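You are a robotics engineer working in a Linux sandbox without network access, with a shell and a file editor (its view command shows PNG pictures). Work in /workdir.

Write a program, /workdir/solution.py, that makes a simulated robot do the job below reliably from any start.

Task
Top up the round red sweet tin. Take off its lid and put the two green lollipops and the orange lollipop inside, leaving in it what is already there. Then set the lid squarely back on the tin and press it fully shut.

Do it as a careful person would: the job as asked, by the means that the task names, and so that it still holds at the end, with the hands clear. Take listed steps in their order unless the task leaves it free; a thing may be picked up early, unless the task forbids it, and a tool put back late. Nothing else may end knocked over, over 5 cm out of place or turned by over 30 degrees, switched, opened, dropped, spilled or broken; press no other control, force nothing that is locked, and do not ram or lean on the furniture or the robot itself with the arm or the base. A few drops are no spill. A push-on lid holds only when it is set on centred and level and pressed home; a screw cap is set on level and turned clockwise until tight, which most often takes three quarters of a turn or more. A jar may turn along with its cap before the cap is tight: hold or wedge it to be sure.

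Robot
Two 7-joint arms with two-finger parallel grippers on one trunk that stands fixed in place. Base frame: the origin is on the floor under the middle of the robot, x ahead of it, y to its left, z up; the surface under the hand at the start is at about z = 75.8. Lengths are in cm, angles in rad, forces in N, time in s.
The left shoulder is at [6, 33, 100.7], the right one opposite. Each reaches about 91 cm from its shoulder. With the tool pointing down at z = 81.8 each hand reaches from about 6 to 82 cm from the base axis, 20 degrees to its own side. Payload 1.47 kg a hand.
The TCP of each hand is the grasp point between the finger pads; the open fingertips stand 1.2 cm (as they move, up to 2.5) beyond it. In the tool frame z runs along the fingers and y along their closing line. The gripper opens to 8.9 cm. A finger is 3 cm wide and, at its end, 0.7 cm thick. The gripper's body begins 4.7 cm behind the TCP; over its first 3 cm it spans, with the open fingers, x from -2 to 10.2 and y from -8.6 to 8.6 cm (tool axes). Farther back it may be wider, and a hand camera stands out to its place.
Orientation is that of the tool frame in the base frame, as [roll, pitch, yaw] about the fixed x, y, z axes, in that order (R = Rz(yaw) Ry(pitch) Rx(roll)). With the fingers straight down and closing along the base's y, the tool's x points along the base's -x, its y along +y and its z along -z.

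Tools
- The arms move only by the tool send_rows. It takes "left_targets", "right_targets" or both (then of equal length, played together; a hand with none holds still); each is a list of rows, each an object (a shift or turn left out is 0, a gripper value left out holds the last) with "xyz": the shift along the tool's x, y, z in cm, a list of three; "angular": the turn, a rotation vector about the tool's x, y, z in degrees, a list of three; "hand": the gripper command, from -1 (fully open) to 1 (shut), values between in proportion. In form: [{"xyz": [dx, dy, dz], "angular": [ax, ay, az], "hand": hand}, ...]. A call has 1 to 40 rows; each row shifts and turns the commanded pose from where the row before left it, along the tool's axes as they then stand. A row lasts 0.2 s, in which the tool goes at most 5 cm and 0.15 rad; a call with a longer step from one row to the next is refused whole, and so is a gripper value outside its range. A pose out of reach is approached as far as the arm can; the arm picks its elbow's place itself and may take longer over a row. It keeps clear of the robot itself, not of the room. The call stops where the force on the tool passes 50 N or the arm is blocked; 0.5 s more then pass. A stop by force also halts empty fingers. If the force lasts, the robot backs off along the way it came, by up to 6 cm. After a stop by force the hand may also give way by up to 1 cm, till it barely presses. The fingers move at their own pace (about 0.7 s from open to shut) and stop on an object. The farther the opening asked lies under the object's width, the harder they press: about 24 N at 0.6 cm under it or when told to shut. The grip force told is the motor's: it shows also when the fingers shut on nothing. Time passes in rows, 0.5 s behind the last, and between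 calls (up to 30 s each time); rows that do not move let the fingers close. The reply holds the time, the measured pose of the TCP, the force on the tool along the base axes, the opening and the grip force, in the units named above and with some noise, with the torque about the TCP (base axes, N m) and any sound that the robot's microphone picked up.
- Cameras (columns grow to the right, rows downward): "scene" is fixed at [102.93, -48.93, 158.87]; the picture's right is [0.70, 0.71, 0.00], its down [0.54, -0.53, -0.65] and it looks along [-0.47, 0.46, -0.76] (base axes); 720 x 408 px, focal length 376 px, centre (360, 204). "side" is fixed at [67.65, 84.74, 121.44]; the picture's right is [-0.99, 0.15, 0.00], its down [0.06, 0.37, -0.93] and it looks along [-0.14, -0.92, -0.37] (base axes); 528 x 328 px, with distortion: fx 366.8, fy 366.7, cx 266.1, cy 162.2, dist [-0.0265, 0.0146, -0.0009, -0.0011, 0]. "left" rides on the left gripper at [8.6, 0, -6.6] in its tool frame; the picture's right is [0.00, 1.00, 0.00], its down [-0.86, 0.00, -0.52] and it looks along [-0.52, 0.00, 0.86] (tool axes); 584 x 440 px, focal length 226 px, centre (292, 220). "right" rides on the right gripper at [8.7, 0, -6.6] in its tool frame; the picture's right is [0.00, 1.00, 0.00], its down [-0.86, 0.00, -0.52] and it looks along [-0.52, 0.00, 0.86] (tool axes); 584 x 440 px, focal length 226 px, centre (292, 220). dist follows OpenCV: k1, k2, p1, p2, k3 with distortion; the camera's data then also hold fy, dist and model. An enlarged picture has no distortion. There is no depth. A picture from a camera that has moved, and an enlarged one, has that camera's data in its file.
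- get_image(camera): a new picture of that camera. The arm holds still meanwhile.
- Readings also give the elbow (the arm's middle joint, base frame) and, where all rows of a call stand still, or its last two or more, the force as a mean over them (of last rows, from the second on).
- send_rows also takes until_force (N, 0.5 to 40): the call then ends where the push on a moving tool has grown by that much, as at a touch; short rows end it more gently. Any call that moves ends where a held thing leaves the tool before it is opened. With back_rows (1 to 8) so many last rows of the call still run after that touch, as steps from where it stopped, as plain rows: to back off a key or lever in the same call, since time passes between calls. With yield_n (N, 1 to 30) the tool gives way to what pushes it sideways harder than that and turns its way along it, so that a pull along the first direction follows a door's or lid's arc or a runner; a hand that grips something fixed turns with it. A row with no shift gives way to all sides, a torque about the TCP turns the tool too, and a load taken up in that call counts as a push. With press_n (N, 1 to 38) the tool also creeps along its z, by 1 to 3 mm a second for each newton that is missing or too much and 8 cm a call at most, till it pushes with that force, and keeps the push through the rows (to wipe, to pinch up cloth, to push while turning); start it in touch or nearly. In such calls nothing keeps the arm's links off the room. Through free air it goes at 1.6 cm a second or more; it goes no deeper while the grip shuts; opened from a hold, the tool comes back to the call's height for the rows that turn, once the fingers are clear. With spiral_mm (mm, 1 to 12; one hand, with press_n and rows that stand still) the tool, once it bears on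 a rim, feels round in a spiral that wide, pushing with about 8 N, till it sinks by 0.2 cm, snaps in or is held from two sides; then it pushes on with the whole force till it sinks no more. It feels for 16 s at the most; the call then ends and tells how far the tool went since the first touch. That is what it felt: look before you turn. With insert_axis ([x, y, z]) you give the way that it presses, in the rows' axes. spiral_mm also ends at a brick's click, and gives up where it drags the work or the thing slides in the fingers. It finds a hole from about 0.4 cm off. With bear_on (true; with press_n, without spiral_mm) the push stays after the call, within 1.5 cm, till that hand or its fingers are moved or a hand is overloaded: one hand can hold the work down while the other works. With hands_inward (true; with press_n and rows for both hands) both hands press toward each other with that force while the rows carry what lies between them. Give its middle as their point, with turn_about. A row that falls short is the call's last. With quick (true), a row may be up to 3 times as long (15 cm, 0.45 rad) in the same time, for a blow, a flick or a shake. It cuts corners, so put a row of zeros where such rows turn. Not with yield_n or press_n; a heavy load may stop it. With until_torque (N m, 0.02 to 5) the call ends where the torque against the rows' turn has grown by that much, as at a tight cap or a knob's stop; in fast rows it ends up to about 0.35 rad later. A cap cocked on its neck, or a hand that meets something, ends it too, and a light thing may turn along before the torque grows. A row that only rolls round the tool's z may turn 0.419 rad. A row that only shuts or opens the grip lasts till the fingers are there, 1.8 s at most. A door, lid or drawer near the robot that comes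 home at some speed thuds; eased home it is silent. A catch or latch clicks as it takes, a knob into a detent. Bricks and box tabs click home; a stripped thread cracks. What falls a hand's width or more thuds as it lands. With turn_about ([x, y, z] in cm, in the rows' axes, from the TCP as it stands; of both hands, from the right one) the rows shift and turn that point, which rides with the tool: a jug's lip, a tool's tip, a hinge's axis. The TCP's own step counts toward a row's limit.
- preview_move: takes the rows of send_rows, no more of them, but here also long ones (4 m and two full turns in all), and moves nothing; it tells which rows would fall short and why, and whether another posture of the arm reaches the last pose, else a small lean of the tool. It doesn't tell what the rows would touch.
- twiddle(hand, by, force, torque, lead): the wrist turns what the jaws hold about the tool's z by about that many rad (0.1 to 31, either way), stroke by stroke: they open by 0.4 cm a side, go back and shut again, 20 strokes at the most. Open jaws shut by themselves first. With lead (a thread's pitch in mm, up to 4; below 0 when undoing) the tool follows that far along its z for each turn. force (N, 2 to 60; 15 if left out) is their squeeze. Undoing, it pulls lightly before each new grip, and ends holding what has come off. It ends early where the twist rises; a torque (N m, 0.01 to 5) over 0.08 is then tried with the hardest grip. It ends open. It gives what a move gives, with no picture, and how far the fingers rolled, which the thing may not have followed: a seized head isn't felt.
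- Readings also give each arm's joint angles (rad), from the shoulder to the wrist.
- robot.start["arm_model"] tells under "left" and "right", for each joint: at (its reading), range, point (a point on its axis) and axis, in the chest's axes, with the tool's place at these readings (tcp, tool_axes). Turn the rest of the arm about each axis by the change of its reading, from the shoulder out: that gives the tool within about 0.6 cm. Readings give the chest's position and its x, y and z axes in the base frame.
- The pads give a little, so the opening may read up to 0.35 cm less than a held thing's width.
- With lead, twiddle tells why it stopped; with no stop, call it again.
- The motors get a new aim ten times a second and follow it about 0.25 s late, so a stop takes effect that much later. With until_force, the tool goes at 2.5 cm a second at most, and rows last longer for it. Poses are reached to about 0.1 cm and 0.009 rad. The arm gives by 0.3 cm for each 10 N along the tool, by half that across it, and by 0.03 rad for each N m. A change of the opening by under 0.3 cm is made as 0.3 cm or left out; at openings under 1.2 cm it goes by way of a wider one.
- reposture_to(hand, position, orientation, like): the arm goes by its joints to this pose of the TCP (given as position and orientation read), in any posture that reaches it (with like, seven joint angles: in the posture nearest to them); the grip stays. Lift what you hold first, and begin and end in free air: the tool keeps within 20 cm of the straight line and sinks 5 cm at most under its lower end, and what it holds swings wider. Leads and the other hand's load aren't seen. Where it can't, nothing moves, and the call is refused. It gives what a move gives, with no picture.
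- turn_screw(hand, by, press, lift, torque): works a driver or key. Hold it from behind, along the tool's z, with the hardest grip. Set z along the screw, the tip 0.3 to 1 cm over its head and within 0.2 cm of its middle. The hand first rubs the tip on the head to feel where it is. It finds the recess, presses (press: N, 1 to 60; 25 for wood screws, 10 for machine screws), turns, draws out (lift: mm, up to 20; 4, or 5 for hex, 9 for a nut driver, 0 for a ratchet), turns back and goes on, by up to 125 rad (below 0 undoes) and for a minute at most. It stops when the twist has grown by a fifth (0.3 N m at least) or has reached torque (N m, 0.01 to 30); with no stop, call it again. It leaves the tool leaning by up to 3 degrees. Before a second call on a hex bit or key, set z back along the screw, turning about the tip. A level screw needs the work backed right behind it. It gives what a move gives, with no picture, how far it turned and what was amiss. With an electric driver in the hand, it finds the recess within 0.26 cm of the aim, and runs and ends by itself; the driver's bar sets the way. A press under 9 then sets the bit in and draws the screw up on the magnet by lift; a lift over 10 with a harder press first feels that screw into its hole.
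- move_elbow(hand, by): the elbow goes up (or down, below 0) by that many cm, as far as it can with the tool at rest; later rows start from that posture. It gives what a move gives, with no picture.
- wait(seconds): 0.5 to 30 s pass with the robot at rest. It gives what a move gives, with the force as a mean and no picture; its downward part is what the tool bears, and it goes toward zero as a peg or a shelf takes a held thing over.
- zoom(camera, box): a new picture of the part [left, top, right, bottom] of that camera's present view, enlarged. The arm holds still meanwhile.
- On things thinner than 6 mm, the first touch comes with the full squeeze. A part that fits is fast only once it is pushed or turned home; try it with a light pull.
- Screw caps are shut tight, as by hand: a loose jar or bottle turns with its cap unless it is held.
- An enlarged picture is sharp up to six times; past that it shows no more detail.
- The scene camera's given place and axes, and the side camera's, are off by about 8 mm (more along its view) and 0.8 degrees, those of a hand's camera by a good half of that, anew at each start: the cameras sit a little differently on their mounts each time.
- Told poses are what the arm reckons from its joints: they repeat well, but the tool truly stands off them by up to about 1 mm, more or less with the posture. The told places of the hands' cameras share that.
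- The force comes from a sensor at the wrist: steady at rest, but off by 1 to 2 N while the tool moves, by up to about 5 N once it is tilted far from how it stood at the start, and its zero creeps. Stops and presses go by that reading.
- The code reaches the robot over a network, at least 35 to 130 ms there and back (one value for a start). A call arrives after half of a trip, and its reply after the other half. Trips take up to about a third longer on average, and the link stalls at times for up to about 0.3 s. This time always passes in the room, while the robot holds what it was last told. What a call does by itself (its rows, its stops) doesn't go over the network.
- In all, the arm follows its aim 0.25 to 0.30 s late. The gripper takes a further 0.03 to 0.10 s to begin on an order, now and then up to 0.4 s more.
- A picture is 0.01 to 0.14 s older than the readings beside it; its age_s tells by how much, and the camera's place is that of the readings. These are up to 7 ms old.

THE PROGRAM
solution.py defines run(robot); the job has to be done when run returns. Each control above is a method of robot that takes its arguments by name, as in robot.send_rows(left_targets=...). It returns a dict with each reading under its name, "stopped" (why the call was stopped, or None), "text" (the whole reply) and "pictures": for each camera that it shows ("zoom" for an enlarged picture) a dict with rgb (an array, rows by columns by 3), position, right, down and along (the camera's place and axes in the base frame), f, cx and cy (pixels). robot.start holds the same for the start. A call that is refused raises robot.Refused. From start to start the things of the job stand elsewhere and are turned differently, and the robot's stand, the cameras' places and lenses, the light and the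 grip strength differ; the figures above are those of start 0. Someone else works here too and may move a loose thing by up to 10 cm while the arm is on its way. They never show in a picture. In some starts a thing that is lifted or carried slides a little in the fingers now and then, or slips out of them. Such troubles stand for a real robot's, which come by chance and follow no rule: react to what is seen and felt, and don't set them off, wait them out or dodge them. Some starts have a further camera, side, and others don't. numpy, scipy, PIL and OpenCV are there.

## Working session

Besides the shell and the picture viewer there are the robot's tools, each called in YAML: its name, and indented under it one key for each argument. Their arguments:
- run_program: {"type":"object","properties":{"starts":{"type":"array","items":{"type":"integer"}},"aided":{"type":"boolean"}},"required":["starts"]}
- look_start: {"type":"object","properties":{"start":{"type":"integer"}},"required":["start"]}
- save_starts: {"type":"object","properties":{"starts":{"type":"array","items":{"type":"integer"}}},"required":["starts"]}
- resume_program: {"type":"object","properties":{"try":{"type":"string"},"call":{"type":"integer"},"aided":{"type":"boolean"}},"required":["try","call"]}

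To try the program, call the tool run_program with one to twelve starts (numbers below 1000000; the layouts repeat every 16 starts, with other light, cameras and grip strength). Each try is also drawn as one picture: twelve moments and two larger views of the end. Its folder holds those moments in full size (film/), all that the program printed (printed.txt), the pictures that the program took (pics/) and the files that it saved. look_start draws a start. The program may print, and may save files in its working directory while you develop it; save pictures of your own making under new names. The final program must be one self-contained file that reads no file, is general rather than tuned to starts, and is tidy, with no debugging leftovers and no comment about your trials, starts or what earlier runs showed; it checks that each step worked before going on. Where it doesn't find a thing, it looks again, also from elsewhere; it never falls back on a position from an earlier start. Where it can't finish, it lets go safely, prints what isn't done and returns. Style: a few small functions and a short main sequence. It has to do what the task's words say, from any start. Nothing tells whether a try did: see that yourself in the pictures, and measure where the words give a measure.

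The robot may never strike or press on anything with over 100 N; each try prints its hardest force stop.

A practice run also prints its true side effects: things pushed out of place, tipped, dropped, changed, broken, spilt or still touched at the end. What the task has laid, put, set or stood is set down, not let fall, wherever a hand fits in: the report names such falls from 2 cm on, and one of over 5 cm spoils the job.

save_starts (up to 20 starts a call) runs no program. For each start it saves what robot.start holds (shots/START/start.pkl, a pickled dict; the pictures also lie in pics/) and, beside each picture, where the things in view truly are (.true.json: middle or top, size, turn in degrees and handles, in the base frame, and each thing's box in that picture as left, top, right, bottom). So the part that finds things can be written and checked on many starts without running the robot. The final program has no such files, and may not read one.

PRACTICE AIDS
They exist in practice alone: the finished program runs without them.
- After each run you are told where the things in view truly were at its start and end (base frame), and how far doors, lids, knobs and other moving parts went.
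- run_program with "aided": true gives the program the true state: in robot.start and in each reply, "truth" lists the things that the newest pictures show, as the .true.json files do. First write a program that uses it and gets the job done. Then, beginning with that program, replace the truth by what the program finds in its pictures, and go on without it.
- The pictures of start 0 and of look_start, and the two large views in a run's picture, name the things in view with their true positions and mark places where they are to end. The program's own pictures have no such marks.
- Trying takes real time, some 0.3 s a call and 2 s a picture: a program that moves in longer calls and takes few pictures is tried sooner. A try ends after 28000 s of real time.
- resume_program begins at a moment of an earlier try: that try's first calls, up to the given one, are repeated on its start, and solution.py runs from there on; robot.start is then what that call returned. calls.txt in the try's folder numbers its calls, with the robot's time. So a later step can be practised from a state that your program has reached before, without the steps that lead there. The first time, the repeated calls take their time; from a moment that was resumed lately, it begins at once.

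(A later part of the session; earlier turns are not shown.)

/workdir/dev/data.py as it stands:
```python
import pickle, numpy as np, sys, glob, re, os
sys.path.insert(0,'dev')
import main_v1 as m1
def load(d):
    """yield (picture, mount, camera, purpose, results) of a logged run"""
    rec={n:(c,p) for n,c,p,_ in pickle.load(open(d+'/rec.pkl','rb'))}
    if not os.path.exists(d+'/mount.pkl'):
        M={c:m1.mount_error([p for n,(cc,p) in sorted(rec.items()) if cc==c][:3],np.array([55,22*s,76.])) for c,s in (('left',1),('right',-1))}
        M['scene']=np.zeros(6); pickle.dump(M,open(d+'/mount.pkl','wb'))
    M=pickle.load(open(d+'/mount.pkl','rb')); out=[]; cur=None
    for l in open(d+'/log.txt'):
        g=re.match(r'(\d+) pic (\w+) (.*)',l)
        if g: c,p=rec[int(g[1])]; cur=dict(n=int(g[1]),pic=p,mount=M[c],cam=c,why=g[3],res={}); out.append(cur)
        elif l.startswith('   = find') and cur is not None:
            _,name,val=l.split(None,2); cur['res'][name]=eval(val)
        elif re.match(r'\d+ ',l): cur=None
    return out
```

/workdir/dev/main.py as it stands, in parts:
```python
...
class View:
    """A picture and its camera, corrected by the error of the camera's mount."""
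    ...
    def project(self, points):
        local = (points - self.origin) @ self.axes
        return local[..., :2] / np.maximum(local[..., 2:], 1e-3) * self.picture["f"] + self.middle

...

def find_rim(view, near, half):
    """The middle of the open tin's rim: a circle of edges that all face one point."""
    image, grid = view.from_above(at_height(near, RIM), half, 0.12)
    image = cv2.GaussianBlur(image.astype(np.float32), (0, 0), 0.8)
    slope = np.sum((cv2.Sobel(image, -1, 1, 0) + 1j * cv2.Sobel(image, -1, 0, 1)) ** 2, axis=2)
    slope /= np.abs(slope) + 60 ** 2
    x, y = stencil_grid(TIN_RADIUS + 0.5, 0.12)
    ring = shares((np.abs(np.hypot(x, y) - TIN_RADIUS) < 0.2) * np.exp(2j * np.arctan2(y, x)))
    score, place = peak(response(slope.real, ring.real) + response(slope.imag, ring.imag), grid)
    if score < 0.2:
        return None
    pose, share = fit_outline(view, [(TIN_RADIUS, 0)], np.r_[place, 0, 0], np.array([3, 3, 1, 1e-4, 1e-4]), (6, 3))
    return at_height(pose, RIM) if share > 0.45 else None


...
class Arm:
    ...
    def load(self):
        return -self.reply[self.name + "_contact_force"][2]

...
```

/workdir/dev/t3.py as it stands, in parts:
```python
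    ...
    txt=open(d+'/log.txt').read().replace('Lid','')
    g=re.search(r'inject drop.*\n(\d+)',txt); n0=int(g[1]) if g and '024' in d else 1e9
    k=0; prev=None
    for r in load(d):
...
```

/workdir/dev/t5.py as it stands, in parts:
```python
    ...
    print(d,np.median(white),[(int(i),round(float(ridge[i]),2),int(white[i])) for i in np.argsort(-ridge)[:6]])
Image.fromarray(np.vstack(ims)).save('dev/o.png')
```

```bash
cd /workdir; cp dev/main.py dev/main_v4.py; for s in 44170 44169; do sed -n '/inject drop/,$p' runs/025_start$s/log.txt | grep -E "find_overhang|drag<|lower<drag|find_rim|seat_lid<|Setback" | grep -v "grip<\|travel<\|rise<"| cut -c1-110 | head -48; echo; done; cat > dev/show4.py <<'EOF'
import sys; sys.path.insert(0,'dev')
from data import *; import main as m, cv2; from PIL import Image
ims=[]
for a in sys.argv[1:]:
    d='runs/'+a; txt=open(d+'/log.txt').read(); g=re.search(r'inject drop.*\n(\d+)',txt); n0=int(g[1]) if g else 0
    for r in [r for r in load(d) if r['n']>n0 and r['res'].get('find_rim')][:10]:
        v=m.View(r['pic'],r['mount']); c=v.project(np.array(r['res']['find_rim']))
        im=cv2.getRectSubPix(v.rgb,(250,250),tuple(map(float,c))); cv2.putText(im,'%s:%d'%(a[9:],r['n']),(4,14),0,0.5,(255,255,0),2); ims.append(im)
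    while len(ims)%5: ims.append(ims[0]*0)
Image.fromarray(np.vstack([np.hstack(ims[i:i+5]) for i in range(0,len(ims),5)])).save('dev/o.png')
EOF
python3 dev/show4.py 025_start44170 025_start44169
```

```text
>>> Setback: injected: the held thing left the tool
   = find_rim [63.17, -5.02, 84.0]
   = find_overhang ([58.64, -5.93, 83.2], -1.91)
106 lower<drag r [58.4, -6.08, 86.82] Fz 0.2 w 0.0  
107 lower<drag r [58.33, -6.06, 85.61] Fz 0.3 w 0.0 TOUCH 
108 drag<settle_contents r [58.36, -6.07, 85.53] Fz 4.1 w 0.0  
109 drag<settle_contents r [63.84, -3.45, 83.43] Fz 2.2 w 0.0  
   = find_rim [63.24, -5.05, 84.0]
   = find_overhang ([58.76, -5.84, 83.2], -2.04)
115 lower<drag r [58.5, -5.95, 86.83] Fz 0.2 w 0.0  
116 lower<drag r [58.56, -5.96, 85.35] Fz 0.2 w 0.0 TOUCH 
117 drag<settle_contents r [58.66, -5.9, 85.19] Fz 4.2 w 0.0  
118 drag<settle_contents r [64.15, -3.48, 83.19] Fz 2.0 w 0.0  
   = find_rim [63.31, -5.12, 84.0]
   = find_overhang ([58.87, -5.85, 83.2], -2.08)
124 lower<drag r [58.62, -6.0, 86.75] Fz -0.1 w 0.0  
125 lower<drag r [58.71, -6.0, 85.29] Fz 0.3 w 0.0 TOUCH 
126 drag<settle_contents r [58.68, -6.01, 85.28] Fz 4.1 w 0.0  
127 drag<settle_contents r [64.29, -3.51, 83.28] Fz 3.5 w 0.0  
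   = find_rim [63.38, -5.25, 84.0]
   = find_overhang ([58.91, -5.87, 83.2], -2.05)
133 lower<drag r [58.58, -6.07, 86.85] Fz 0.1 w 0.0  
134 lower<drag r [58.71, -6.05, 85.45] Fz 0.2 w 0.0 TOUCH 
135 drag<settle_contents r [58.66, -6.04, 85.45] Fz 4.0 w 0.0  
136 drag<settle_contents r [64.39, -3.81, 83.31] Fz 2.4 w 0.0  
   = find_rim [63.85, -5.34, 84.0]
   = find_overhang ([59.39, -5.88, 83.2], -2.11)
165 lower<drag r [59.13, -6.05, 86.87] Fz 0.0 w 0.0  
166 lower<drag r [59.28, -6.02, 85.26] Fz 0.4 w 0.0 TOUCH 
167 drag<settle_contents r [59.27, -6.01, 85.24] Fz 4.0 w 0.0  
168 drag<settle_contents r [65.0, -3.97, 83.24] Fz 1.2 w 0.0  
   = find_rim [64.38, -5.47, 84.0]
   = find_overhang ([59.92, -5.92, 83.2], -2.16)
174 lower<drag r [59.56, -6.03, 86.81] Fz 0.0 w 0.0  
175 lower<drag r [59.62, -6.01, 85.43] Fz 0.4 w 0.0 TOUCH 
176 drag<settle_contents r [59.67, -5.99, 85.31] Fz 4.0 w 0.0  
177 drag<settle_contents r [65.38, -3.92, 83.17] Fz 2.9 w 0.0  
   = find_rim [64.55, -5.54, 84.0]
   = find_overhang ([60.03, -5.9, 83.2], -2.16)
183 lower<drag r [59.54, -5.91, 86.78] Fz 0.2 w 0.0  
184 lower<drag r [59.71, -6.03, 85.43] Fz 0.4 w 0.0 TOUCH 
185 drag<settle_contents r [59.7, -6.01, 85.4] Fz 4.2 w 0.0  
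186 drag<settle_contents r [65.52, -4.09, 83.29] Fz 2.2 w 0.0  
   = find_rim [64.88, -5.59, 84.0]
   = find_overhang ([60.35, -6.0, 83.2], -2.20)
192 lower<drag r [59.91, -6.09, 86.73] Fz -0.1 w 0.0  
193 lower<drag r [60.0, -6.09, 85.51] Fz 0.3 w 0.0 TOUCH 
194 drag<settle_contents r [60.03, -6.1, 85.42] Fz 3.9 w 0.0  

>>> Setback: injected: the held thing left the tool
   = find_rim [57.93, 5.33, 84.0]
   = find_overhang ([57.96, 0.17, 83.2], -2.71)
108 lower<drag l [57.73, 0.31, 87.06] Fz 0.5 w 0.0 TOUCH 
109 drag<settle_contents l [57.72, 0.31, 87.05] Fz 4.4 w 0.0  
110 drag<settle_contents l [59.59, 6.34, 84.57] Fz -0.2 w 0.0  
   = find_rim [57.91, 5.24, 84.0]
   = find_overhang ([57.55, 0.44, 83.2], -2.41)
116 lower<drag l [57.3, 0.52, 86.79] Fz -0.5 w 0.0  
117 lower<drag l [57.32, 0.53, 86.76] Fz -0.1 w 0.0 TOUCH 
118 drag<settle_contents l [57.39, 0.63, 86.65] Fz 2.4 w 0.0  
119 drag<settle_contents l [59.21, 6.45, 84.31] Fz 2.4 w 0.0  
   = find_rim [57.91, 5.31, 84.0]
   = find_overhang ([57.16, 0.67, 83.2], 3.09)
125 lower<drag l [56.79, 0.94, 86.78] Fz 0.2 w 0.0  
126 lower<drag l [56.82, 0.94, 86.56] Fz -0.2 w 0.0 TOUCH 
127 drag<settle_contents l [56.83, 1.0, 86.46] Fz 4.2 w 0.0  
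128 drag<settle_contents l [59.35, 5.61, 84.51] Fz 0.4 w 0.0  
   = find_rim [57.86, 5.32, 84.0]
   = find_overhang ([57.07, 0.66, 83.2], 3.08)
134 lower<drag l [56.72, 0.85, 86.7] Fz 0.0 w 0.0  
135 lower<drag l [56.8, 0.85, 86.57] Fz 0.4 w 0.0 TOUCH 
136 drag<settle_contents l [56.84, 0.88, 86.53] Fz 3.5 w 0.0  
137 drag<settle_contents l [59.41, 5.36, 84.46] Fz 1.4 w 0.0  
   = find_rim [57.92, 5.33, 84.0]
   = find_overhang ([57.09, 0.62, 83.2], 3.07)
171 lower<drag l [56.69, 0.8, 86.77] Fz 0.5 w 0.0  
172 lower<drag l [56.74, 0.85, 86.6] Fz 0.6 w 0.0 TOUCH 
173 drag<settle_contents l [56.74, 0.81, 86.61] Fz 4.9 w 0.0  
174 drag<settle_contents l [59.3, 5.41, 84.77] Fz 0.0 w 0.0  
   = find_rim [57.89, 5.34, 84.0]
   = find_overhang ([57.06, 0.59, 83.2], 3.08)
180 lower<drag l [56.62, 0.75, 86.83] Fz 0.3 w 0.0  
181 lower<drag l [56.71, 0.86, 86.57] Fz 0.6 w 0.0 TOUCH 
182 drag<settle_contents l [56.72, 0.82, 86.56] Fz 4.2 w 0.0  
183 drag<settle_contents l [59.43, 5.41, 84.57] Fz -0.2 w 0.0  
   = find_rim [57.89, 5.3, 84.0]
   = find_overhang ([57.03, 0.49, 83.2], 3.09)
189 lower<drag l [56.71, 0.63, 86.88] Fz 0.4 w 0.0  
190 lower<drag l [56.78, 0.71, 86.66] Fz 1.1 w 0.0 TOUCH 
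191 drag<settle_contents l [56.73, 0.64, 86.64] Fz 3.4 w 0.0  
192 drag<settle_contents l [59.41, 5.27, 84.64] Fz 0.0 w 0.0  
   = find_rim [57.9, 5.2, 84.0]
   = find_overhang ([56.99, 0.39, 83.2], 3.09)
198 lower<drag l [56.64, 0.59, 86.9] Fz 0.4 w 0.0  
199 lower<drag l [56.7, 0.61, 86.73] Fz 0.5 w 0.0 TOUCH 
200 drag<settle_contents l [56.69, 0.58, 86.73] Fz 4.3 w 0.0  
201 drag<settle_contents l [59.45, 5.28, 84.91] Fz -0.1 w 0.0  
```

View /workdir/dev/o.png

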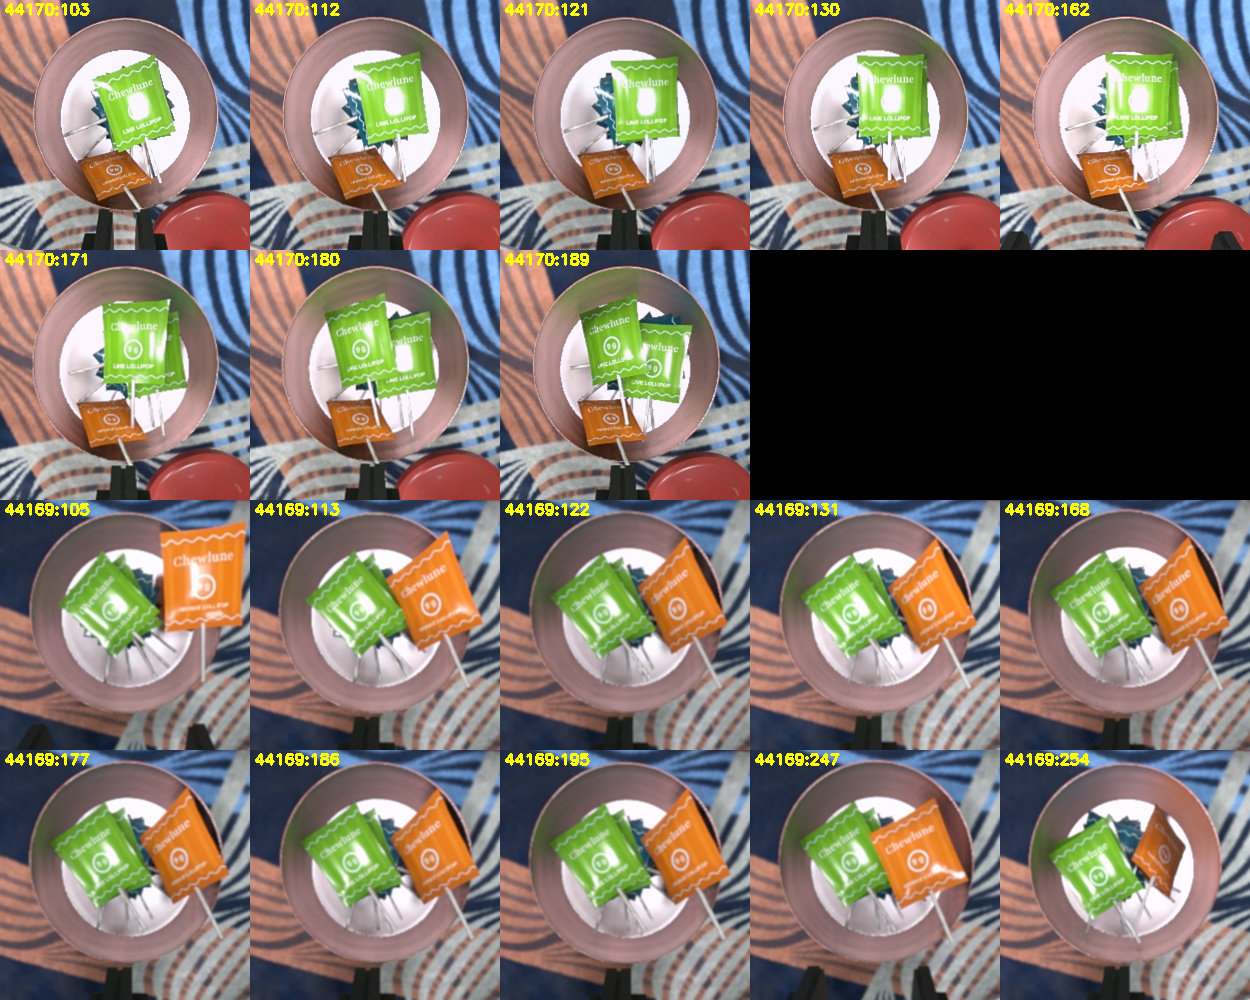

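```bash
cd /workdir; wc -l dev/main.py; sed -n 1,330p dev/main.py
```

```text
979 dev/main.py
"""Top up the round red sweet tin: lid off, three lollipops in, lid on and pressed shut.

Lengths are in cm, angles in rad, forces in N; points are in the base frame.
"""
from collections import namedtuple
from contextlib import suppress
from functools import cached_property
from itertools import combinations, product

import cv2
import numpy as np
from scipy.optimize import least_squares
from scipy.spatial.transform import Rotation

TABLE = 76.0
RIM, TIN_RADIUS = TABLE + 8.0, 7.3
LID_RINGS = ((7.6, 0.0), (7.6, 1.4), (7.3, 1.8), (6.5, 2.05))  # radius, height over its lower edge
LID_RADIUS, LID_SKIRT, LID_TOP = 7.6, 1.4, 2.7
KNOB_WIDTH, KNOB_HEIGHT = 2.15, 3.9
LEANS = ((2.5, 11.3, 0.2), (11.8, 7.8, 0.66), (15.0, 7.0, 0.45))  # lid askew on the tin: knob's offset and height, slope
HEAD_LENGTH, HEAD_WIDTH, HEAD_HEIGHT = 6.4, 5.6, 0.8
STICK_END = 7.5  # from the middle of the head
COLOURS = {"green": (33, 60, 70), "orange": (11, 24, 125), "red": (-7, 3, 80),
           "teal": (88, 103, 110), "wood": (9, 32, 38)}  # first hue, last hue, least saturation
WANTED = ("green", "green", "orange")
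OPEN, STRADDLE = 8.9, HEAD_WIDTH + 1.8
SEAT = RIM - LID_SKIRT  # height of the shut lid's lower edge
LID_HANG = 5.3  # from the TCP down to the lower edge of the held lid
HOVER, TRAVEL = RIM + 4.5, RIM + 7.5  # TCP heights at which the fingers pass over the open and the shut tin
UP = np.array([0.0, 0.0, 1.0])

Lollipop = namedtuple("Lollipop", "head stick")  # the middle of its head, and the stick's bearing
Grasp = namedtuple("Grasp", "arm position axes")


class Lid(namedtuple("Lid", "middle tilt")):
    """The middle of the lid's lower edge, and its tilt as a rotation vector."""

    @classmethod
    def under(cls, knob, slope, bearing):
        """The lid with this knob that slopes down toward the bearing."""
        tilt = slope * toward(bearing + np.pi / 2)
        return cls(knob - Rotation.from_rotvec(tilt).apply(KNOB_HEIGHT * UP), tilt)

    @property
    def axis(self):
        return Rotation.from_rotvec(self.tilt).apply(UP)

    @property
    def knob(self):
        return self.middle + KNOB_HEIGHT * self.axis


class Setback(Exception):
    """A step did not work out."""


# ---------------------------------------------------------------- geometry

def best(choices):
    """The pair (score, thing) with the highest score; (0, None) where there is none."""
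    return max(choices, key=lambda choice: choice[0], default=(0, None))


def toward(bearing):
    return np.array([np.cos(bearing), np.sin(bearing), 0.0])


def bearing_of(vector):
    return np.arctan2(vector[1], vector[0])


def wrapped(angle):
    return (angle + np.pi) % (2 * np.pi) - np.pi


def apart(a, b):
    """Distance as seen from above."""
    return np.linalg.norm((a - b)[..., :2], axis=-1)


def at_height(point, z):
    return np.array([point[0], point[1], z])


def tool(bearing, lean=0.0):
    """Fingers down, the camera on the side of the bearing, the fingers leaning that way."""
    return Rotation.from_euler("ZXY", [bearing, np.pi, lean])


def finger_length(opening):
    """How far the fingertips stand beyond the TCP; they swing forward as they shut."""
    return np.sqrt(5.5 ** 2 - (opening / 2 - 0.9) ** 2) - 3.0


def tcp_for(point, axes, opening):
    """Where the TCP is when the fingertips stand on the point."""
    across, _, along = axes.as_matrix().T
    return point - along * finger_length(opening) + 1.5 * abs(across[2]) * UP


def clearance(position, axes, opening, drums):
    """The least gap between the gripper and upright drums (middle of the top, radius)."""
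    tip, jaw = finger_length(opening), opening / 2
    slices = ((1.5, 1.5, jaw + 0.8, tip), (1.5, 1.5, jaw + 1.5, tip - 3.0),
              (2.0, 2.0, jaw + 4.2, tip - 5.5), (2.0, 10.2, 4.5, -4.7))
    hull = np.array([(x, y, z) for back, front, half, z in slices
                     for x in np.linspace(-back, front, 5) for y in np.linspace(-half, half, 5)])
    hull = axes.apply(hull) + position
    return min(np.maximum(apart(hull, top) - radius, hull[:, 2] - top[2]).min() for top, radius in drums)


# ---------------------------------------------------------------- seeing

def balanced(rgb):
    """A picture without its colour cast: its lightest parts are made grey."""
    pixels = rgb[::3, ::3].reshape(-1, 3)
    pixels = pixels[pixels.max(axis=1) < 250]
    if len(pixels) < 100:
        return rgb
    white = pixels[pixels.min(axis=1) >= np.percentile(pixels.min(axis=1), 92)].mean(axis=0) + 1
    return np.clip(rgb * (white.mean() / white), 0, 255).astype(np.uint8)


class View:
    """A picture and its camera, corrected by the error of the camera's mount."""

    def __init__(self, picture, mount=np.zeros(6)):
        axes = np.array([picture["right"], picture["down"], picture["along"]]).T
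        self.picture = picture
        self.origin = picture["position"] + axes @ mount[:3]
        self.axes = axes @ Rotation.from_rotvec(mount[3:]).as_matrix()
        self.middle = np.array([picture["cx"], picture["cy"]]) - 0.5

    @cached_property
    def rgb(self):
        return balanced(self.picture["rgb"])

    def project(self, points):
        local = (points - self.origin) @ self.axes
        return local[..., :2] / np.maximum(local[..., 2:], 1e-3) * self.picture["f"] + self.middle

    def on_level(self, pixels, z):
        flat = (pixels - self.middle) / self.picture["f"]
        rays = np.concatenate([flat, np.ones_like(flat[..., :1])], -1) @ self.axes.T
        return self.origin + rays * (z - self.origin[2]) / rays[..., 2:]

    def sample(self, pixels):
        pixels = np.clip(pixels, -10, 5000).astype(np.float32)
        return cv2.remap(self.rgb, pixels[..., 0], pixels[..., 1], cv2.INTER_LINEAR)

    def from_above(self, middle, half, cell):
        """The level square around a point, drawn to scale, and the place of each of its pixels."""
        steps = np.arange(-half, half + cell / 2, cell)
        grid = middle + np.stack([*np.meshgrid(steps, steps), np.zeros((len(steps),) * 2)], -1)
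        return self.sample(self.project(grid)), grid

    def covered(self, grid, top, radius):
        """Which places lie behind a level disc."""
        share = (top[2] - self.origin[2]) / (grid[..., 2:] - self.origin[2])
        return apart(self.origin + share * (grid - self.origin), top) < radius


def painted(image, colour):
    hue, saturation, value = cv2.split(cv2.cvtColor(image, cv2.COLOR_RGB2HSV))
    first, last, least = COLOURS[colour]
    return ((hue.astype(int) - first) % 180 <= last - first) & (saturation >= least) & (value >= 35)


def stencil_grid(half, cell):
    steps = np.arange(-round(half / cell), round(half / cell) + 1) * cell
    return np.meshgrid(steps, steps)


def shares(stencil):
    return stencil / np.abs(stencil).sum()


def response(image, stencil):
    return cv2.filter2D(image.astype(np.float32), -1, stencil.astype(np.float32),
                        borderType=cv2.BORDER_CONSTANT)


def peak(score, grid):
    index = np.unravel_index(np.argmax(score), score.shape)
    return score[index], grid[index]


def mount_error(pictures, middle):
    """The shift and turn of a hand camera that make the table's pattern agree in all its pictures."""
    found, pairs = [], []
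    for view in map(View, pictures):
        image, grid = view.from_above(middle, 25, 0.1)
        keys, marks = cv2.SIFT_create(1500).detectAndCompute(cv2.cvtColor(image, cv2.COLOR_RGB2GRAY), None)
        if len(keys) < 20:
            return np.zeros(6)
        places = grid[0, 0] + 0.1 * np.array([(*key.pt, 0) for key in keys])
        found.append((places, view.project(places), marks))
    for i, j in combinations(range(len(found)), 2):
        matches = cv2.BFMatcher(crossCheck=True).match(found[i][2], found[j][2])
        a, b = np.array([(match.queryIdx, match.trainIdx) for match in matches]).T
        near = apart(found[i][0][a], found[j][0][b]) < 2.5
        pairs.append((i, j, found[i][1][a[near]], found[j][1][b[near]]))

    def misfit(mount):
        views = [View(picture, mount) for picture in pictures]
        gaps = [views[i].on_level(a, TABLE) - views[j].on_level(b, TABLE) for i, j, a, b in pairs]
        return np.concatenate([np.vstack(gaps)[:, :2].ravel(), mount * [0.1, 0.1, 0.1, 5, 5, 5]])

    mount = np.zeros(6)
    for scale in (0.3, 0.05):
        mount = least_squares(misfit, mount, loss="cauchy", f_scale=scale).x
    return mount


def edges_near(view, pixels, normals, span):
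    """The sharpest change of colour along each normal, within so many pixels."""
    steps = np.arange(-span - 1, span + 1.1, 0.5)
    strips = view.sample(pixels[:, None] + steps[:, None] * normals[:, None]).astype(float)
    slope = np.linalg.norm(strips[:, 4:] - strips[:, :-4], axis=2)
    steps = steps[2:-2]
    return pixels + steps[np.argmax(slope * np.exp(-0.5 * (steps / span) ** 2), axis=1), None] * normals


def fit_outline(view, rings, guess, slack, spans):
    """Place and tilt of a round body whose outline lies on the picture's edges, and the share that does."""
    circle = np.array([toward(turn) for turn in np.linspace(0, 2 * np.pi, 180, endpoint=False)])
    body = np.vstack([radius * circle + height * UP for radius, height in rings])
    normals = circle[::2, :2]

    def outline(pose):
        pixels = view.project(Rotation.from_rotvec([*pose[3:], 0]).apply(body) + pose[:3])
        return pixels[np.argmax(pixels @ normals.T, axis=0)]

    def misfit(pose, edges):
        return np.concatenate([np.sum((outline(pose) - edges) * normals, 1), (pose - guess) / slack])

    pose = guess
    for span in spans:
        edges = edges_near(view, outline(pose), normals, span)
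        pose = least_squares(misfit, pose, loss="cauchy", f_scale=span / 5,
                             x_scale=[1, 1, 1, 0.1, 0.1], args=(edges,)).x
    gaps = np.sum((outline(pose) - edges_near(view, outline(pose), normals, 8)) * normals, 1)
    return pose, np.mean(np.abs(gaps) < 1.6)


def red_disc(view, near, half):
    """How well and where a red disc of the lid's size shows, for a lid at the height of near."""
    image, grid = view.from_above(near + LID_SKIRT * UP, half, 0.25)
    distance = np.hypot(*stencil_grid(LID_RADIUS + 2, 0.25))
    disc, around = shares(distance < LID_RADIUS), shares(np.abs(distance - LID_RADIUS - 1.25) < 0.75)
    score, place = peak(response(painted(image, "red"), disc - 0.5 * around), grid)
    return score, place - LID_SKIRT * UP


def find_knob(view, near, half):
    """The knob near a point and at its height: a wooden disc with red around it."""
    image, grid = view.from_above(near, half + 2, 0.07)
    distance = np.hypot(*stencil_grid(KNOB_WIDTH, 0.07))
    disc, around = shares(distance < KNOB_WIDTH / 2), shares((distance > 0.7 * KNOB_WIDTH) & (distance < KNOB_WIDTH))
    score = response(painted(image, "wood"), disc - 0.6 * around) + response(painted(image, "red"), 0.25 * around)
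    score, place = peak(score * (apart(grid, near) < half), grid)
    return place if score > 0.55 else None


def level_lids(view, near, half, heights):
    """Guesses at a level lid near a point, one for each of these heights."""
    discs = [red_disc(view, at_height(near, z), half) for z in heights]
    return [Lid(place, np.zeros(3)) for score, place in discs if score > 0.35]


def leaning_lids(view, tin):
    """Guesses at a lid that lies askew on the tin or leans against it."""
    guesses = []
    for offset, height, slope in LEANS:
        knob = find_knob(view, at_height(tin, TABLE + height), offset + 4)
        if knob is not None:
            guesses.append(Lid.under(knob, slope, bearing_of(knob - tin)))
    return guesses


def fit_lids(view, guesses):
    """The lids that these guesses lead to, each behind the share of its outline that the picture shows."""
    fits = [fit_outline(view, LID_RINGS, np.r_[lid.middle, lid.tilt[:2]], np.array([3, 3, 2, 0.1, 0.1]), spans)
            for lid in guesses for spans in ((16, 12, 6, 3), (8, 6, 3))]
    return [(share, Lid(pose[:3], np.r_[pose[3:], 0])) for pose, share in fits if share > 0.5]


def find_resting_lid(view, guesses):
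    """The score of the lid that agrees best with outline and knob, and that lid, centred on its knob."""
    found = []
    for share, lid in fit_lids(view, guesses):
        knob = find_knob(view, lid.knob, 4)
        if knob is not None:
            slope = np.arctan2(apart(knob, lid.middle), knob[2] - lid.middle[2])
            found.append((share - 0.2 * apart(knob, lid.knob),
                          Lid.under(knob, slope * (slope > 0.12), bearing_of(knob - lid.middle))))
    return best(found)


def find_rim(view, near, half):
    """The middle of the open tin's rim: a circle of edges that all face one point."""
    image, grid = view.from_above(at_height(near, RIM), half, 0.12)
    image = cv2.GaussianBlur(image.astype(np.float32), (0, 0), 0.8)
    slope = np.sum((cv2.Sobel(image, -1, 1, 0) + 1j * cv2.Sobel(image, -1, 0, 1)) ** 2, axis=2)
    slope /= np.abs(slope) + 60 ** 2
    x, y = stencil_grid(TIN_RADIUS + 0.5, 0.12)
    ring = shares((np.abs(np.hypot(x, y) - TIN_RADIUS) < 0.2) * np.exp(2j * np.arctan2(y, x)))
    score, place = peak(response(slope.real, ring.real) + response(slope.imag, ring.imag), grid)
    if score < 0.2:
        return None
    pose, share = fit_outline(view, [(TIN_RADIUS, 0)], np.r_[place, 0, 0], np.array([3, 3, 1, 1e-4, 1e-4]), (6, 3))
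    return at_height(pose, RIM) if share > 0.45 else None


def wrappers_in(view, tin, colour, height):
    """The places in the tin's mouth that show this colour, taken to be at that height; 100 to the square cm."""
    image, grid = view.from_above(at_height(tin, height), TIN_RADIUS, 0.1)
    return grid[painted(image, colour) & view.covered(grid, tin, TIN_RADIUS)]


def find_pile(view, tin):
    """The middle of the wrappers that the tin holds at first."""
    places = wrappers_in(view, tin, "teal", (TABLE + RIM) / 2)
    return np.median(places, axis=0) if len(places) > 300 else tin


def find_overhang(view, tin):
    """A lollipop in the tin whose stick, a thin white line, crosses the top of the wall."""
    circle = np.array([toward(turn) for turn in np.radians(np.arange(360))])
```

```bash
cd /workdir; sed -n 330,660p dev/main.py
```

```text
    circle = np.array([toward(turn) for turn in np.radians(np.arange(360))])
    rings = tin + np.multiply.outer(TIN_RADIUS - np.array([0.35, 0.45, 0.55]), circle)
    white = view.sample(view.project(rings)).min(axis=2).mean(axis=0)
    beside = np.maximum(np.roll(white, 4), np.roll(white, -4)).clip(np.median(white) + 1)
    ridge, crossing = peak(white / beside, rings[1])
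    wrappers = [wrappers_in(view, tin, colour, RIM - HEAD_HEIGHT) for colour in set(WANTED)]
    score, places = best((-np.sort(apart(places, crossing))[30], places) for places in wrappers if len(places) > 40)
    if ridge < 1.3 or places is None:
        return None
    head = places[apart(places, crossing) < HEAD_WIDTH - score].mean(axis=0)
    return Lollipop(head, bearing_of(crossing - head))


def stick_score(view, head, bearing):
    """How much a thin white line shows that runs out of the head along the bearing."""
    along, across = np.meshgrid(np.arange(HEAD_LENGTH / 2 + 0.4, STICK_END - 0.3, 0.1), np.arange(-8, 9) * 0.1)
    score = -np.inf
    for turn in bearing + np.radians([-3, 0, 3]):
        points = head + along[..., None] * toward(turn) + across[..., None] * toward(turn + np.pi / 2)
        white = view.sample(view.project(points)).min(axis=2).astype(float)
        line = np.percentile(white[5:-5], 15, axis=1)
        ridge = np.median(white[5:-5] - np.maximum(white[1:-9], white[9:-1]), axis=1)
        score = max(score, np.max(line + np.minimum(ridge, 25) * 2))
    return score


def find_lollipop(view, colour, near, half, hidden=(), stick=None):
    """The level lollipop of this colour near a point, leaving out what the hidden discs cover."""
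    image, grid = view.from_above(near, half, 0.1)
    mask = painted(image, colour)
    for top, radius in hidden:
        mask &= ~view.covered(grid, top, radius)
    x, y = stencil_grid(5.2, 0.1)
    hits = []
    for turn in np.radians(np.arange(0, 180, 3)) if stick is None else [stick]:
        outside = np.maximum(np.abs(x * np.cos(turn) + y * np.sin(turn)) - HEAD_LENGTH / 2,
                             np.abs(y * np.cos(turn) - x * np.sin(turn)) - HEAD_WIDTH / 2)
        stencil = (outside < 0) - 0.5 * ((outside >= 0) & (outside < 0.6))
        hits.append((*peak(response(mask, stencil / np.sum(outside < 0)), grid), turn))
    score, head, turn = max(hits, key=lambda hit: hit[0])
    if score < 0.35:
        return None
    if stick is None:
        stick = max((turn, turn - np.pi), key=lambda bearing: stick_score(view, head, bearing))
    return Lollipop(head, stick)


def patches(views, colour, hidden):
    """Places on the table where wrappers of this colour seem to lie, the surest first."""
    votes = 0
    disc = shares(np.hypot(*stencil_grid(3.5, 0.4)) < 3.5)
    for view in views:
        image, grid = view.from_above(np.array([55, 0, TABLE + HEAD_HEIGHT / 2]), 62, 0.4)
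        mask = painted(image, colour) & (np.abs(grid[..., 0] - 57) < 37)
        for top, radius in hidden:
            mask &= ~view.covered(grid, top, radius)
        cover = response(mask, disc)
        votes = votes + cover * (cover > 0.2)
    places = []
    while votes.max() > 0 and len(places) < 4:
        places.append(peak(votes, grid)[1])
        votes[apart(grid, places[-1]) < 6] = 0
    return places


# ---------------------------------------------------------------- moving

class Arm:
    def __init__(self, robot, name, side):
        self.robot, self.name, self.side = robot, name, side
        self.shoulder = np.array([6.0, 33.0 * side, 100.7])
        self.home = np.array([42.0, 34.0 * side, 106.0])
        self.mount = np.zeros(6)
        self.reply = robot.start
        self.snapped = False  # whether the lid's last sound was that of snapping home

    @property
    def position(self):
        return np.array(self.reply[self.name + "_position"])

    @property
    def axes(self):
        return Rotation.from_euler("xyz", self.reply[self.name + "_orientation"])

    @property
    def opening(self):
        return self.reply[self.name + "_grip_width"]

    @property
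    def load(self):
        return -self.reply[self.name + "_contact_force"][2]

    def holds(self, width):
        return abs(self.opening - width) < 0.35 and self.reply[self.name + "_grasp_force"] > 5

    def heading(self, point):
        return bearing_of(point - self.shoulder)

    def twist(self, position, axes):
        """How far the wrist is turned from its middle, where the camera is on the hand's far side."""
        return wrapped(bearing_of(axes.apply([0, 1, 0])) + np.pi / 2 - self.heading(position))

    def reaches(self, position, axes):
        along = axes.apply(UP)
        wrist = position - 24.7 * along - self.shoulder
        stretch = np.hypot(wrist @ along, np.linalg.norm(np.cross(wrist, along)) - 7.6)
        return stretch < 63.8 and abs(self.twist(position, axes)) < 2.55

    def send(self, rows, **options):
        """Play rows; tells whether they were stopped."""
        for first in range(0, len(rows), 40):
            self.reply = self.robot.send_rows(**{self.name + "_targets": rows[first:first + 40]}, **options)
            for line in self.reply["text"].splitlines():
                if line.startswith("heard") and ("snap" in line or "pop" in line):
                    self.snapped = line.rfind("snap") > line.rfind("pop")
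            if self.reply["stopped"]:
                return True
        return False

    def move(self, position, axes=None, step=3.5, **options):
        """Head straight for a pose, turning the wrist the way that keeps it off its stop."""
        ends = []
        for place, turn in ((self.position, self.axes), (position, self.axes if axes is None else axes)):
            bearing = self.heading(place) + self.twist(place, turn)
            ends.append(np.r_[place, bearing, (tool(bearing).inv() * turn).as_rotvec()])
        way = ends[1] - ends[0]
        count = int(max(np.linalg.norm(way[:3]) / step, (abs(way[3]) + np.linalg.norm(way[4:])) / 0.13)) + 1
        turns = [tool(pose[3]) * Rotation.from_rotvec(pose[4:]) for pose in np.linspace(*ends, count + 1)]
        return self.send([{"xyz": a.inv().apply(way[:3] / count).tolist(),
                           "angular": (a.inv() * b).as_rotvec(degrees=True).tolist()}
                          for a, b in zip(turns, turns[1:])], **options)

    def go(self, position, axes=None, step=3.5):
        """A move that has to arrive."""
        if self.move(position, axes, step) or np.linalg.norm(self.position - position) > 1.5:
            raise Setback(self.reply["stopped"] or f"the {self.name} hand fell short")

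    def rise(self, height=TRAVEL):
        for _ in range(3):
            if self.position[2] < height - 0.5:
                self.move(at_height(self.position, height), step=2.0)

    def travel(self, position, axes):
        self.rise()
        self.go(position, axes)

    def lower(self, position, axes, early=1.0, late=1.0, up=UP):
        """Sink to a touch that is expected at this pose; tells how far above it the touch came, or None."""
        touched = self.move(position + early * up, axes, step=0.5, until_force=3)
        touched = touched or self.move(position - late * up, axes, step=0.15, until_force=3)
        return self.position[2] - position[2] if touched else None

    def pressing(self, force):
        """The options that make a call press straight down."""
        return {"press_n": force, "insert_axis": self.axes.inv().apply(-UP).tolist()}

    def drag(self, stand, axes, shift, depth):
        """Put the shut fingertips on a thing, at most so far under this pose, and draw it along."""
        self.grip(0)
        self.travel(at_height(stand, TRAVEL), axes)
        short = self.lower(stand, axes, late=depth)
        if short is not None and short < 4:
            self.send([{}] * 4, **self.pressing(4))
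            self.move(self.position + shift, step=0.5, **self.pressing(4))
        self.rise()

    def grip(self, opening):
        self.send([{"hand": 1 - 2 * min(opening, OPEN) / OPEN}])

    def look(self):
        return View(self.robot.get_image(camera=self.name)["pictures"][self.name], self.mount)

    def look_down_on(self, point, height=TRAVEL + 1):
        """A picture from above the point, or from as near to that as the arm gets."""
        heading = self.heading(point)
        for back, lean in product(range(6, 80, 2), (0.25, 0.5)):
            place, axes = at_height(point, height) - back * toward(heading), tool(heading, lean)
            if self.reaches(place, axes):
                self.travel(place, axes)
                break
        return self.look()

    def sweep(self):
        """Pictures of this arm's half of the table, from three sides."""
        pictures = []
        for x, y, z, twist, lean in ((46, 22, 100, -1.3, 0), (64, 24, 105, 0, 0.25), (54, 20, 100, 1.3, 0)):
            place = np.array([x, y * self.side, z])
            self.travel(place, tool(self.heading(place) + twist, lean))
            pictures.append(self.look().picture)
        self.park()
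        return pictures

    def unfold(self):
        """Park in the plain elbow-up posture, in which the joints are far from their ends."""
        self.rise(self.home[2] - 4)
        with suppress(self.robot.Refused):
            self.reply = self.robot.reposture_to(hand=self.name, position=self.home.tolist(),
                                                 orientation=tool(0).as_euler("xyz").tolist(),
                                                 like=[0, 0, 0, 1.6, 0, 1.6, 0])

    def park(self):
        if apart(self.position, self.home) > 1:
            self.travel(self.home, tool(0))

    def let_go(self):
        """Set down what is held where the hand is, open the fingers and rise."""
        if self.opening > 0.2 and self.holds(self.opening):
            self.move(at_height(self.position, TABLE), step=0.25, until_force=3)
        if self.position[2] < TRAVEL + 1:
            self.grip(self.opening + 1.2)
            self.rise()


class Bench:
    """The two arms and what is known of the things."""

    def __init__(self, robot):
        self.robot = robot
        self.arms = (Arm(robot, "right", -1), Arm(robot, "left", 1))
        self.views = []
        self.tin = self.lid = self.pile = None
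        self.sought = []  # where the lollipop now being fetched was last seen
        self.grasps = []  # where the fingers have gone down for a lollipop
        self.fallen_in = []  # colours of lollipops that left the fingers over the tin

    def take_turn(self, arm):
        for other in self.arms:
            if other is not arm:
                other.park()
        return arm

    def nearest_arm(self, point):
        return self.take_turn(min(self.arms, key=lambda arm: apart(point, arm.shoulder) + arm.side))

    def survey(self):
        """Look the table over with both hands and the fixed camera, and calibrate the hand cameras."""
        views = []
        for arm in self.arms:
            pictures = self.take_turn(arm).sweep()
            if not arm.mount.any():
                arm.mount = mount_error(pictures, np.array([55, 22 * arm.side, TABLE]))
            views += [View(picture, arm.mount) for picture in pictures]
        self.views = views + [View(self.robot.get_image(camera="scene")["pictures"]["scene"])]

    def hidden(self):
        """The tin's mouth and the knob, whose colours are not those of a loose lollipop."""
        return [(self.tin, TIN_RADIUS + 0.5), (self.lid.knob, 2.0)]

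    def drums(self):
        return [(self.tin, TIN_RADIUS), (self.lid.middle + LID_TOP * UP, LID_RADIUS),
                (self.lid.knob + 0.5 * UP, KNOB_WIDTH / 2)]

    def lid_is_seated(self):
        return abs(self.lid.middle[2] - SEAT) < 0.7 and not self.lid.tilt.any()

    def lid_is_on_tin(self):
        return apart(self.lid.middle, self.tin) < TIN_RADIUS + LID_RADIUS + 0.5 and self.lid.middle[2] > TABLE + 1.5


# ---------------------------------------------------------------- the lid

def lid_places(bench):
    """Where to look for the lid: its last known place, then wherever a new survey shows a red disc."""
    if bench.lid is not None:
        yield bench.lid.middle
    bench.survey()
    hits = [red_disc(view, np.array([55, 0, z]), 50) for view in bench.views for z in (TABLE, SEAT)]
    for _, place in sorted(hits, key=lambda hit: -hit[0])[:4]:
        yield place


def look_for_lid(bench, arm=None):
    """Find the lid, from straight above its knob."""
    for place in lid_places(bench):
        looker, found = bench.take_turn(arm) if arm else bench.nearest_arm(place), []
        for height in (TRAVEL + 3, TRAVEL + 1, TRAVEL + 7):
            view = looker.look_down_on(place, height)
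            guesses = level_lids(view, place, 22, (TABLE, TABLE + 3, SEAT))
            score, lid = find_resting_lid(view, guesses + ([] if bench.tin is None else leaning_lids(view, bench.tin)))
            if lid is None:
                break
            found.append((score, lid))
            if apart(lid.knob, place) < 3 and score > 0.55:
                break
            place = lid.knob
        if found:
            bench.lid = best(found)[1]
            return
    raise Setback("the lid was not found")


def head_place(bench, stick):
    """Where a head lies in the tin so that a stick with this bearing clears the wall."""
    away = bearing_of(-bench.pile)
    return bench.tin - 1.8 * toward(stick) - 0.5 * abs(np.sin(stick - away)) * toward(away)


def look_into_tin(bench, arm):
    """Find the open tin's rim and the pile in it."""
    for height in (TRAVEL + 2, TRAVEL + 12, TRAVEL + 2):
        view = bench.take_turn(arm).look_down_on(bench.tin, height)
        rim = find_rim(view, bench.tin, 20)
        if rim is not None:
            centred, bench.tin = apart(rim, bench.tin) < 2, rim
            if centred:
                bench.pile = find_pile(view, rim) - rim if bench.pile is None else bench.pile
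                return view
    raise Setback("the open tin was not found")


def settle_contents(bench, arm):
    """Look into the tin, draw in any lollipop that lies over its rim, and give the last picture."""
    for _ in range(4):
        view = look_into_tin(bench, arm)
        lollipop = find_overhang(view, bench.tin)
        if lollipop is None:
            break
        axes = tool(arm.heading(bench.tin), 0.15)
        arm.drag(tcp_for(lollipop.head, axes, 0), axes, at_height(head_place(bench, lollipop.stick) - lollipop.head, 0), 3)
    return view


def lid_axes(arm, lid, goal):
    """The most upright way to hold the level lid in which the arm reaches the lid as it lies, and the goal."""
    for lean in (0, 0.15, 0.3, 0.45):
        axes = tool(arm.heading(lid.knob), lean)
        if (all(arm.reaches(at_height(place, TRAVEL), axes) for place in (lid.knob, goal))
                and arm.reaches(at_height(lid.knob + 3.5 * lid.axis, TRAVEL), Rotation.from_rotvec(lid.tilt) * axes)):
            return axes
    return None
```

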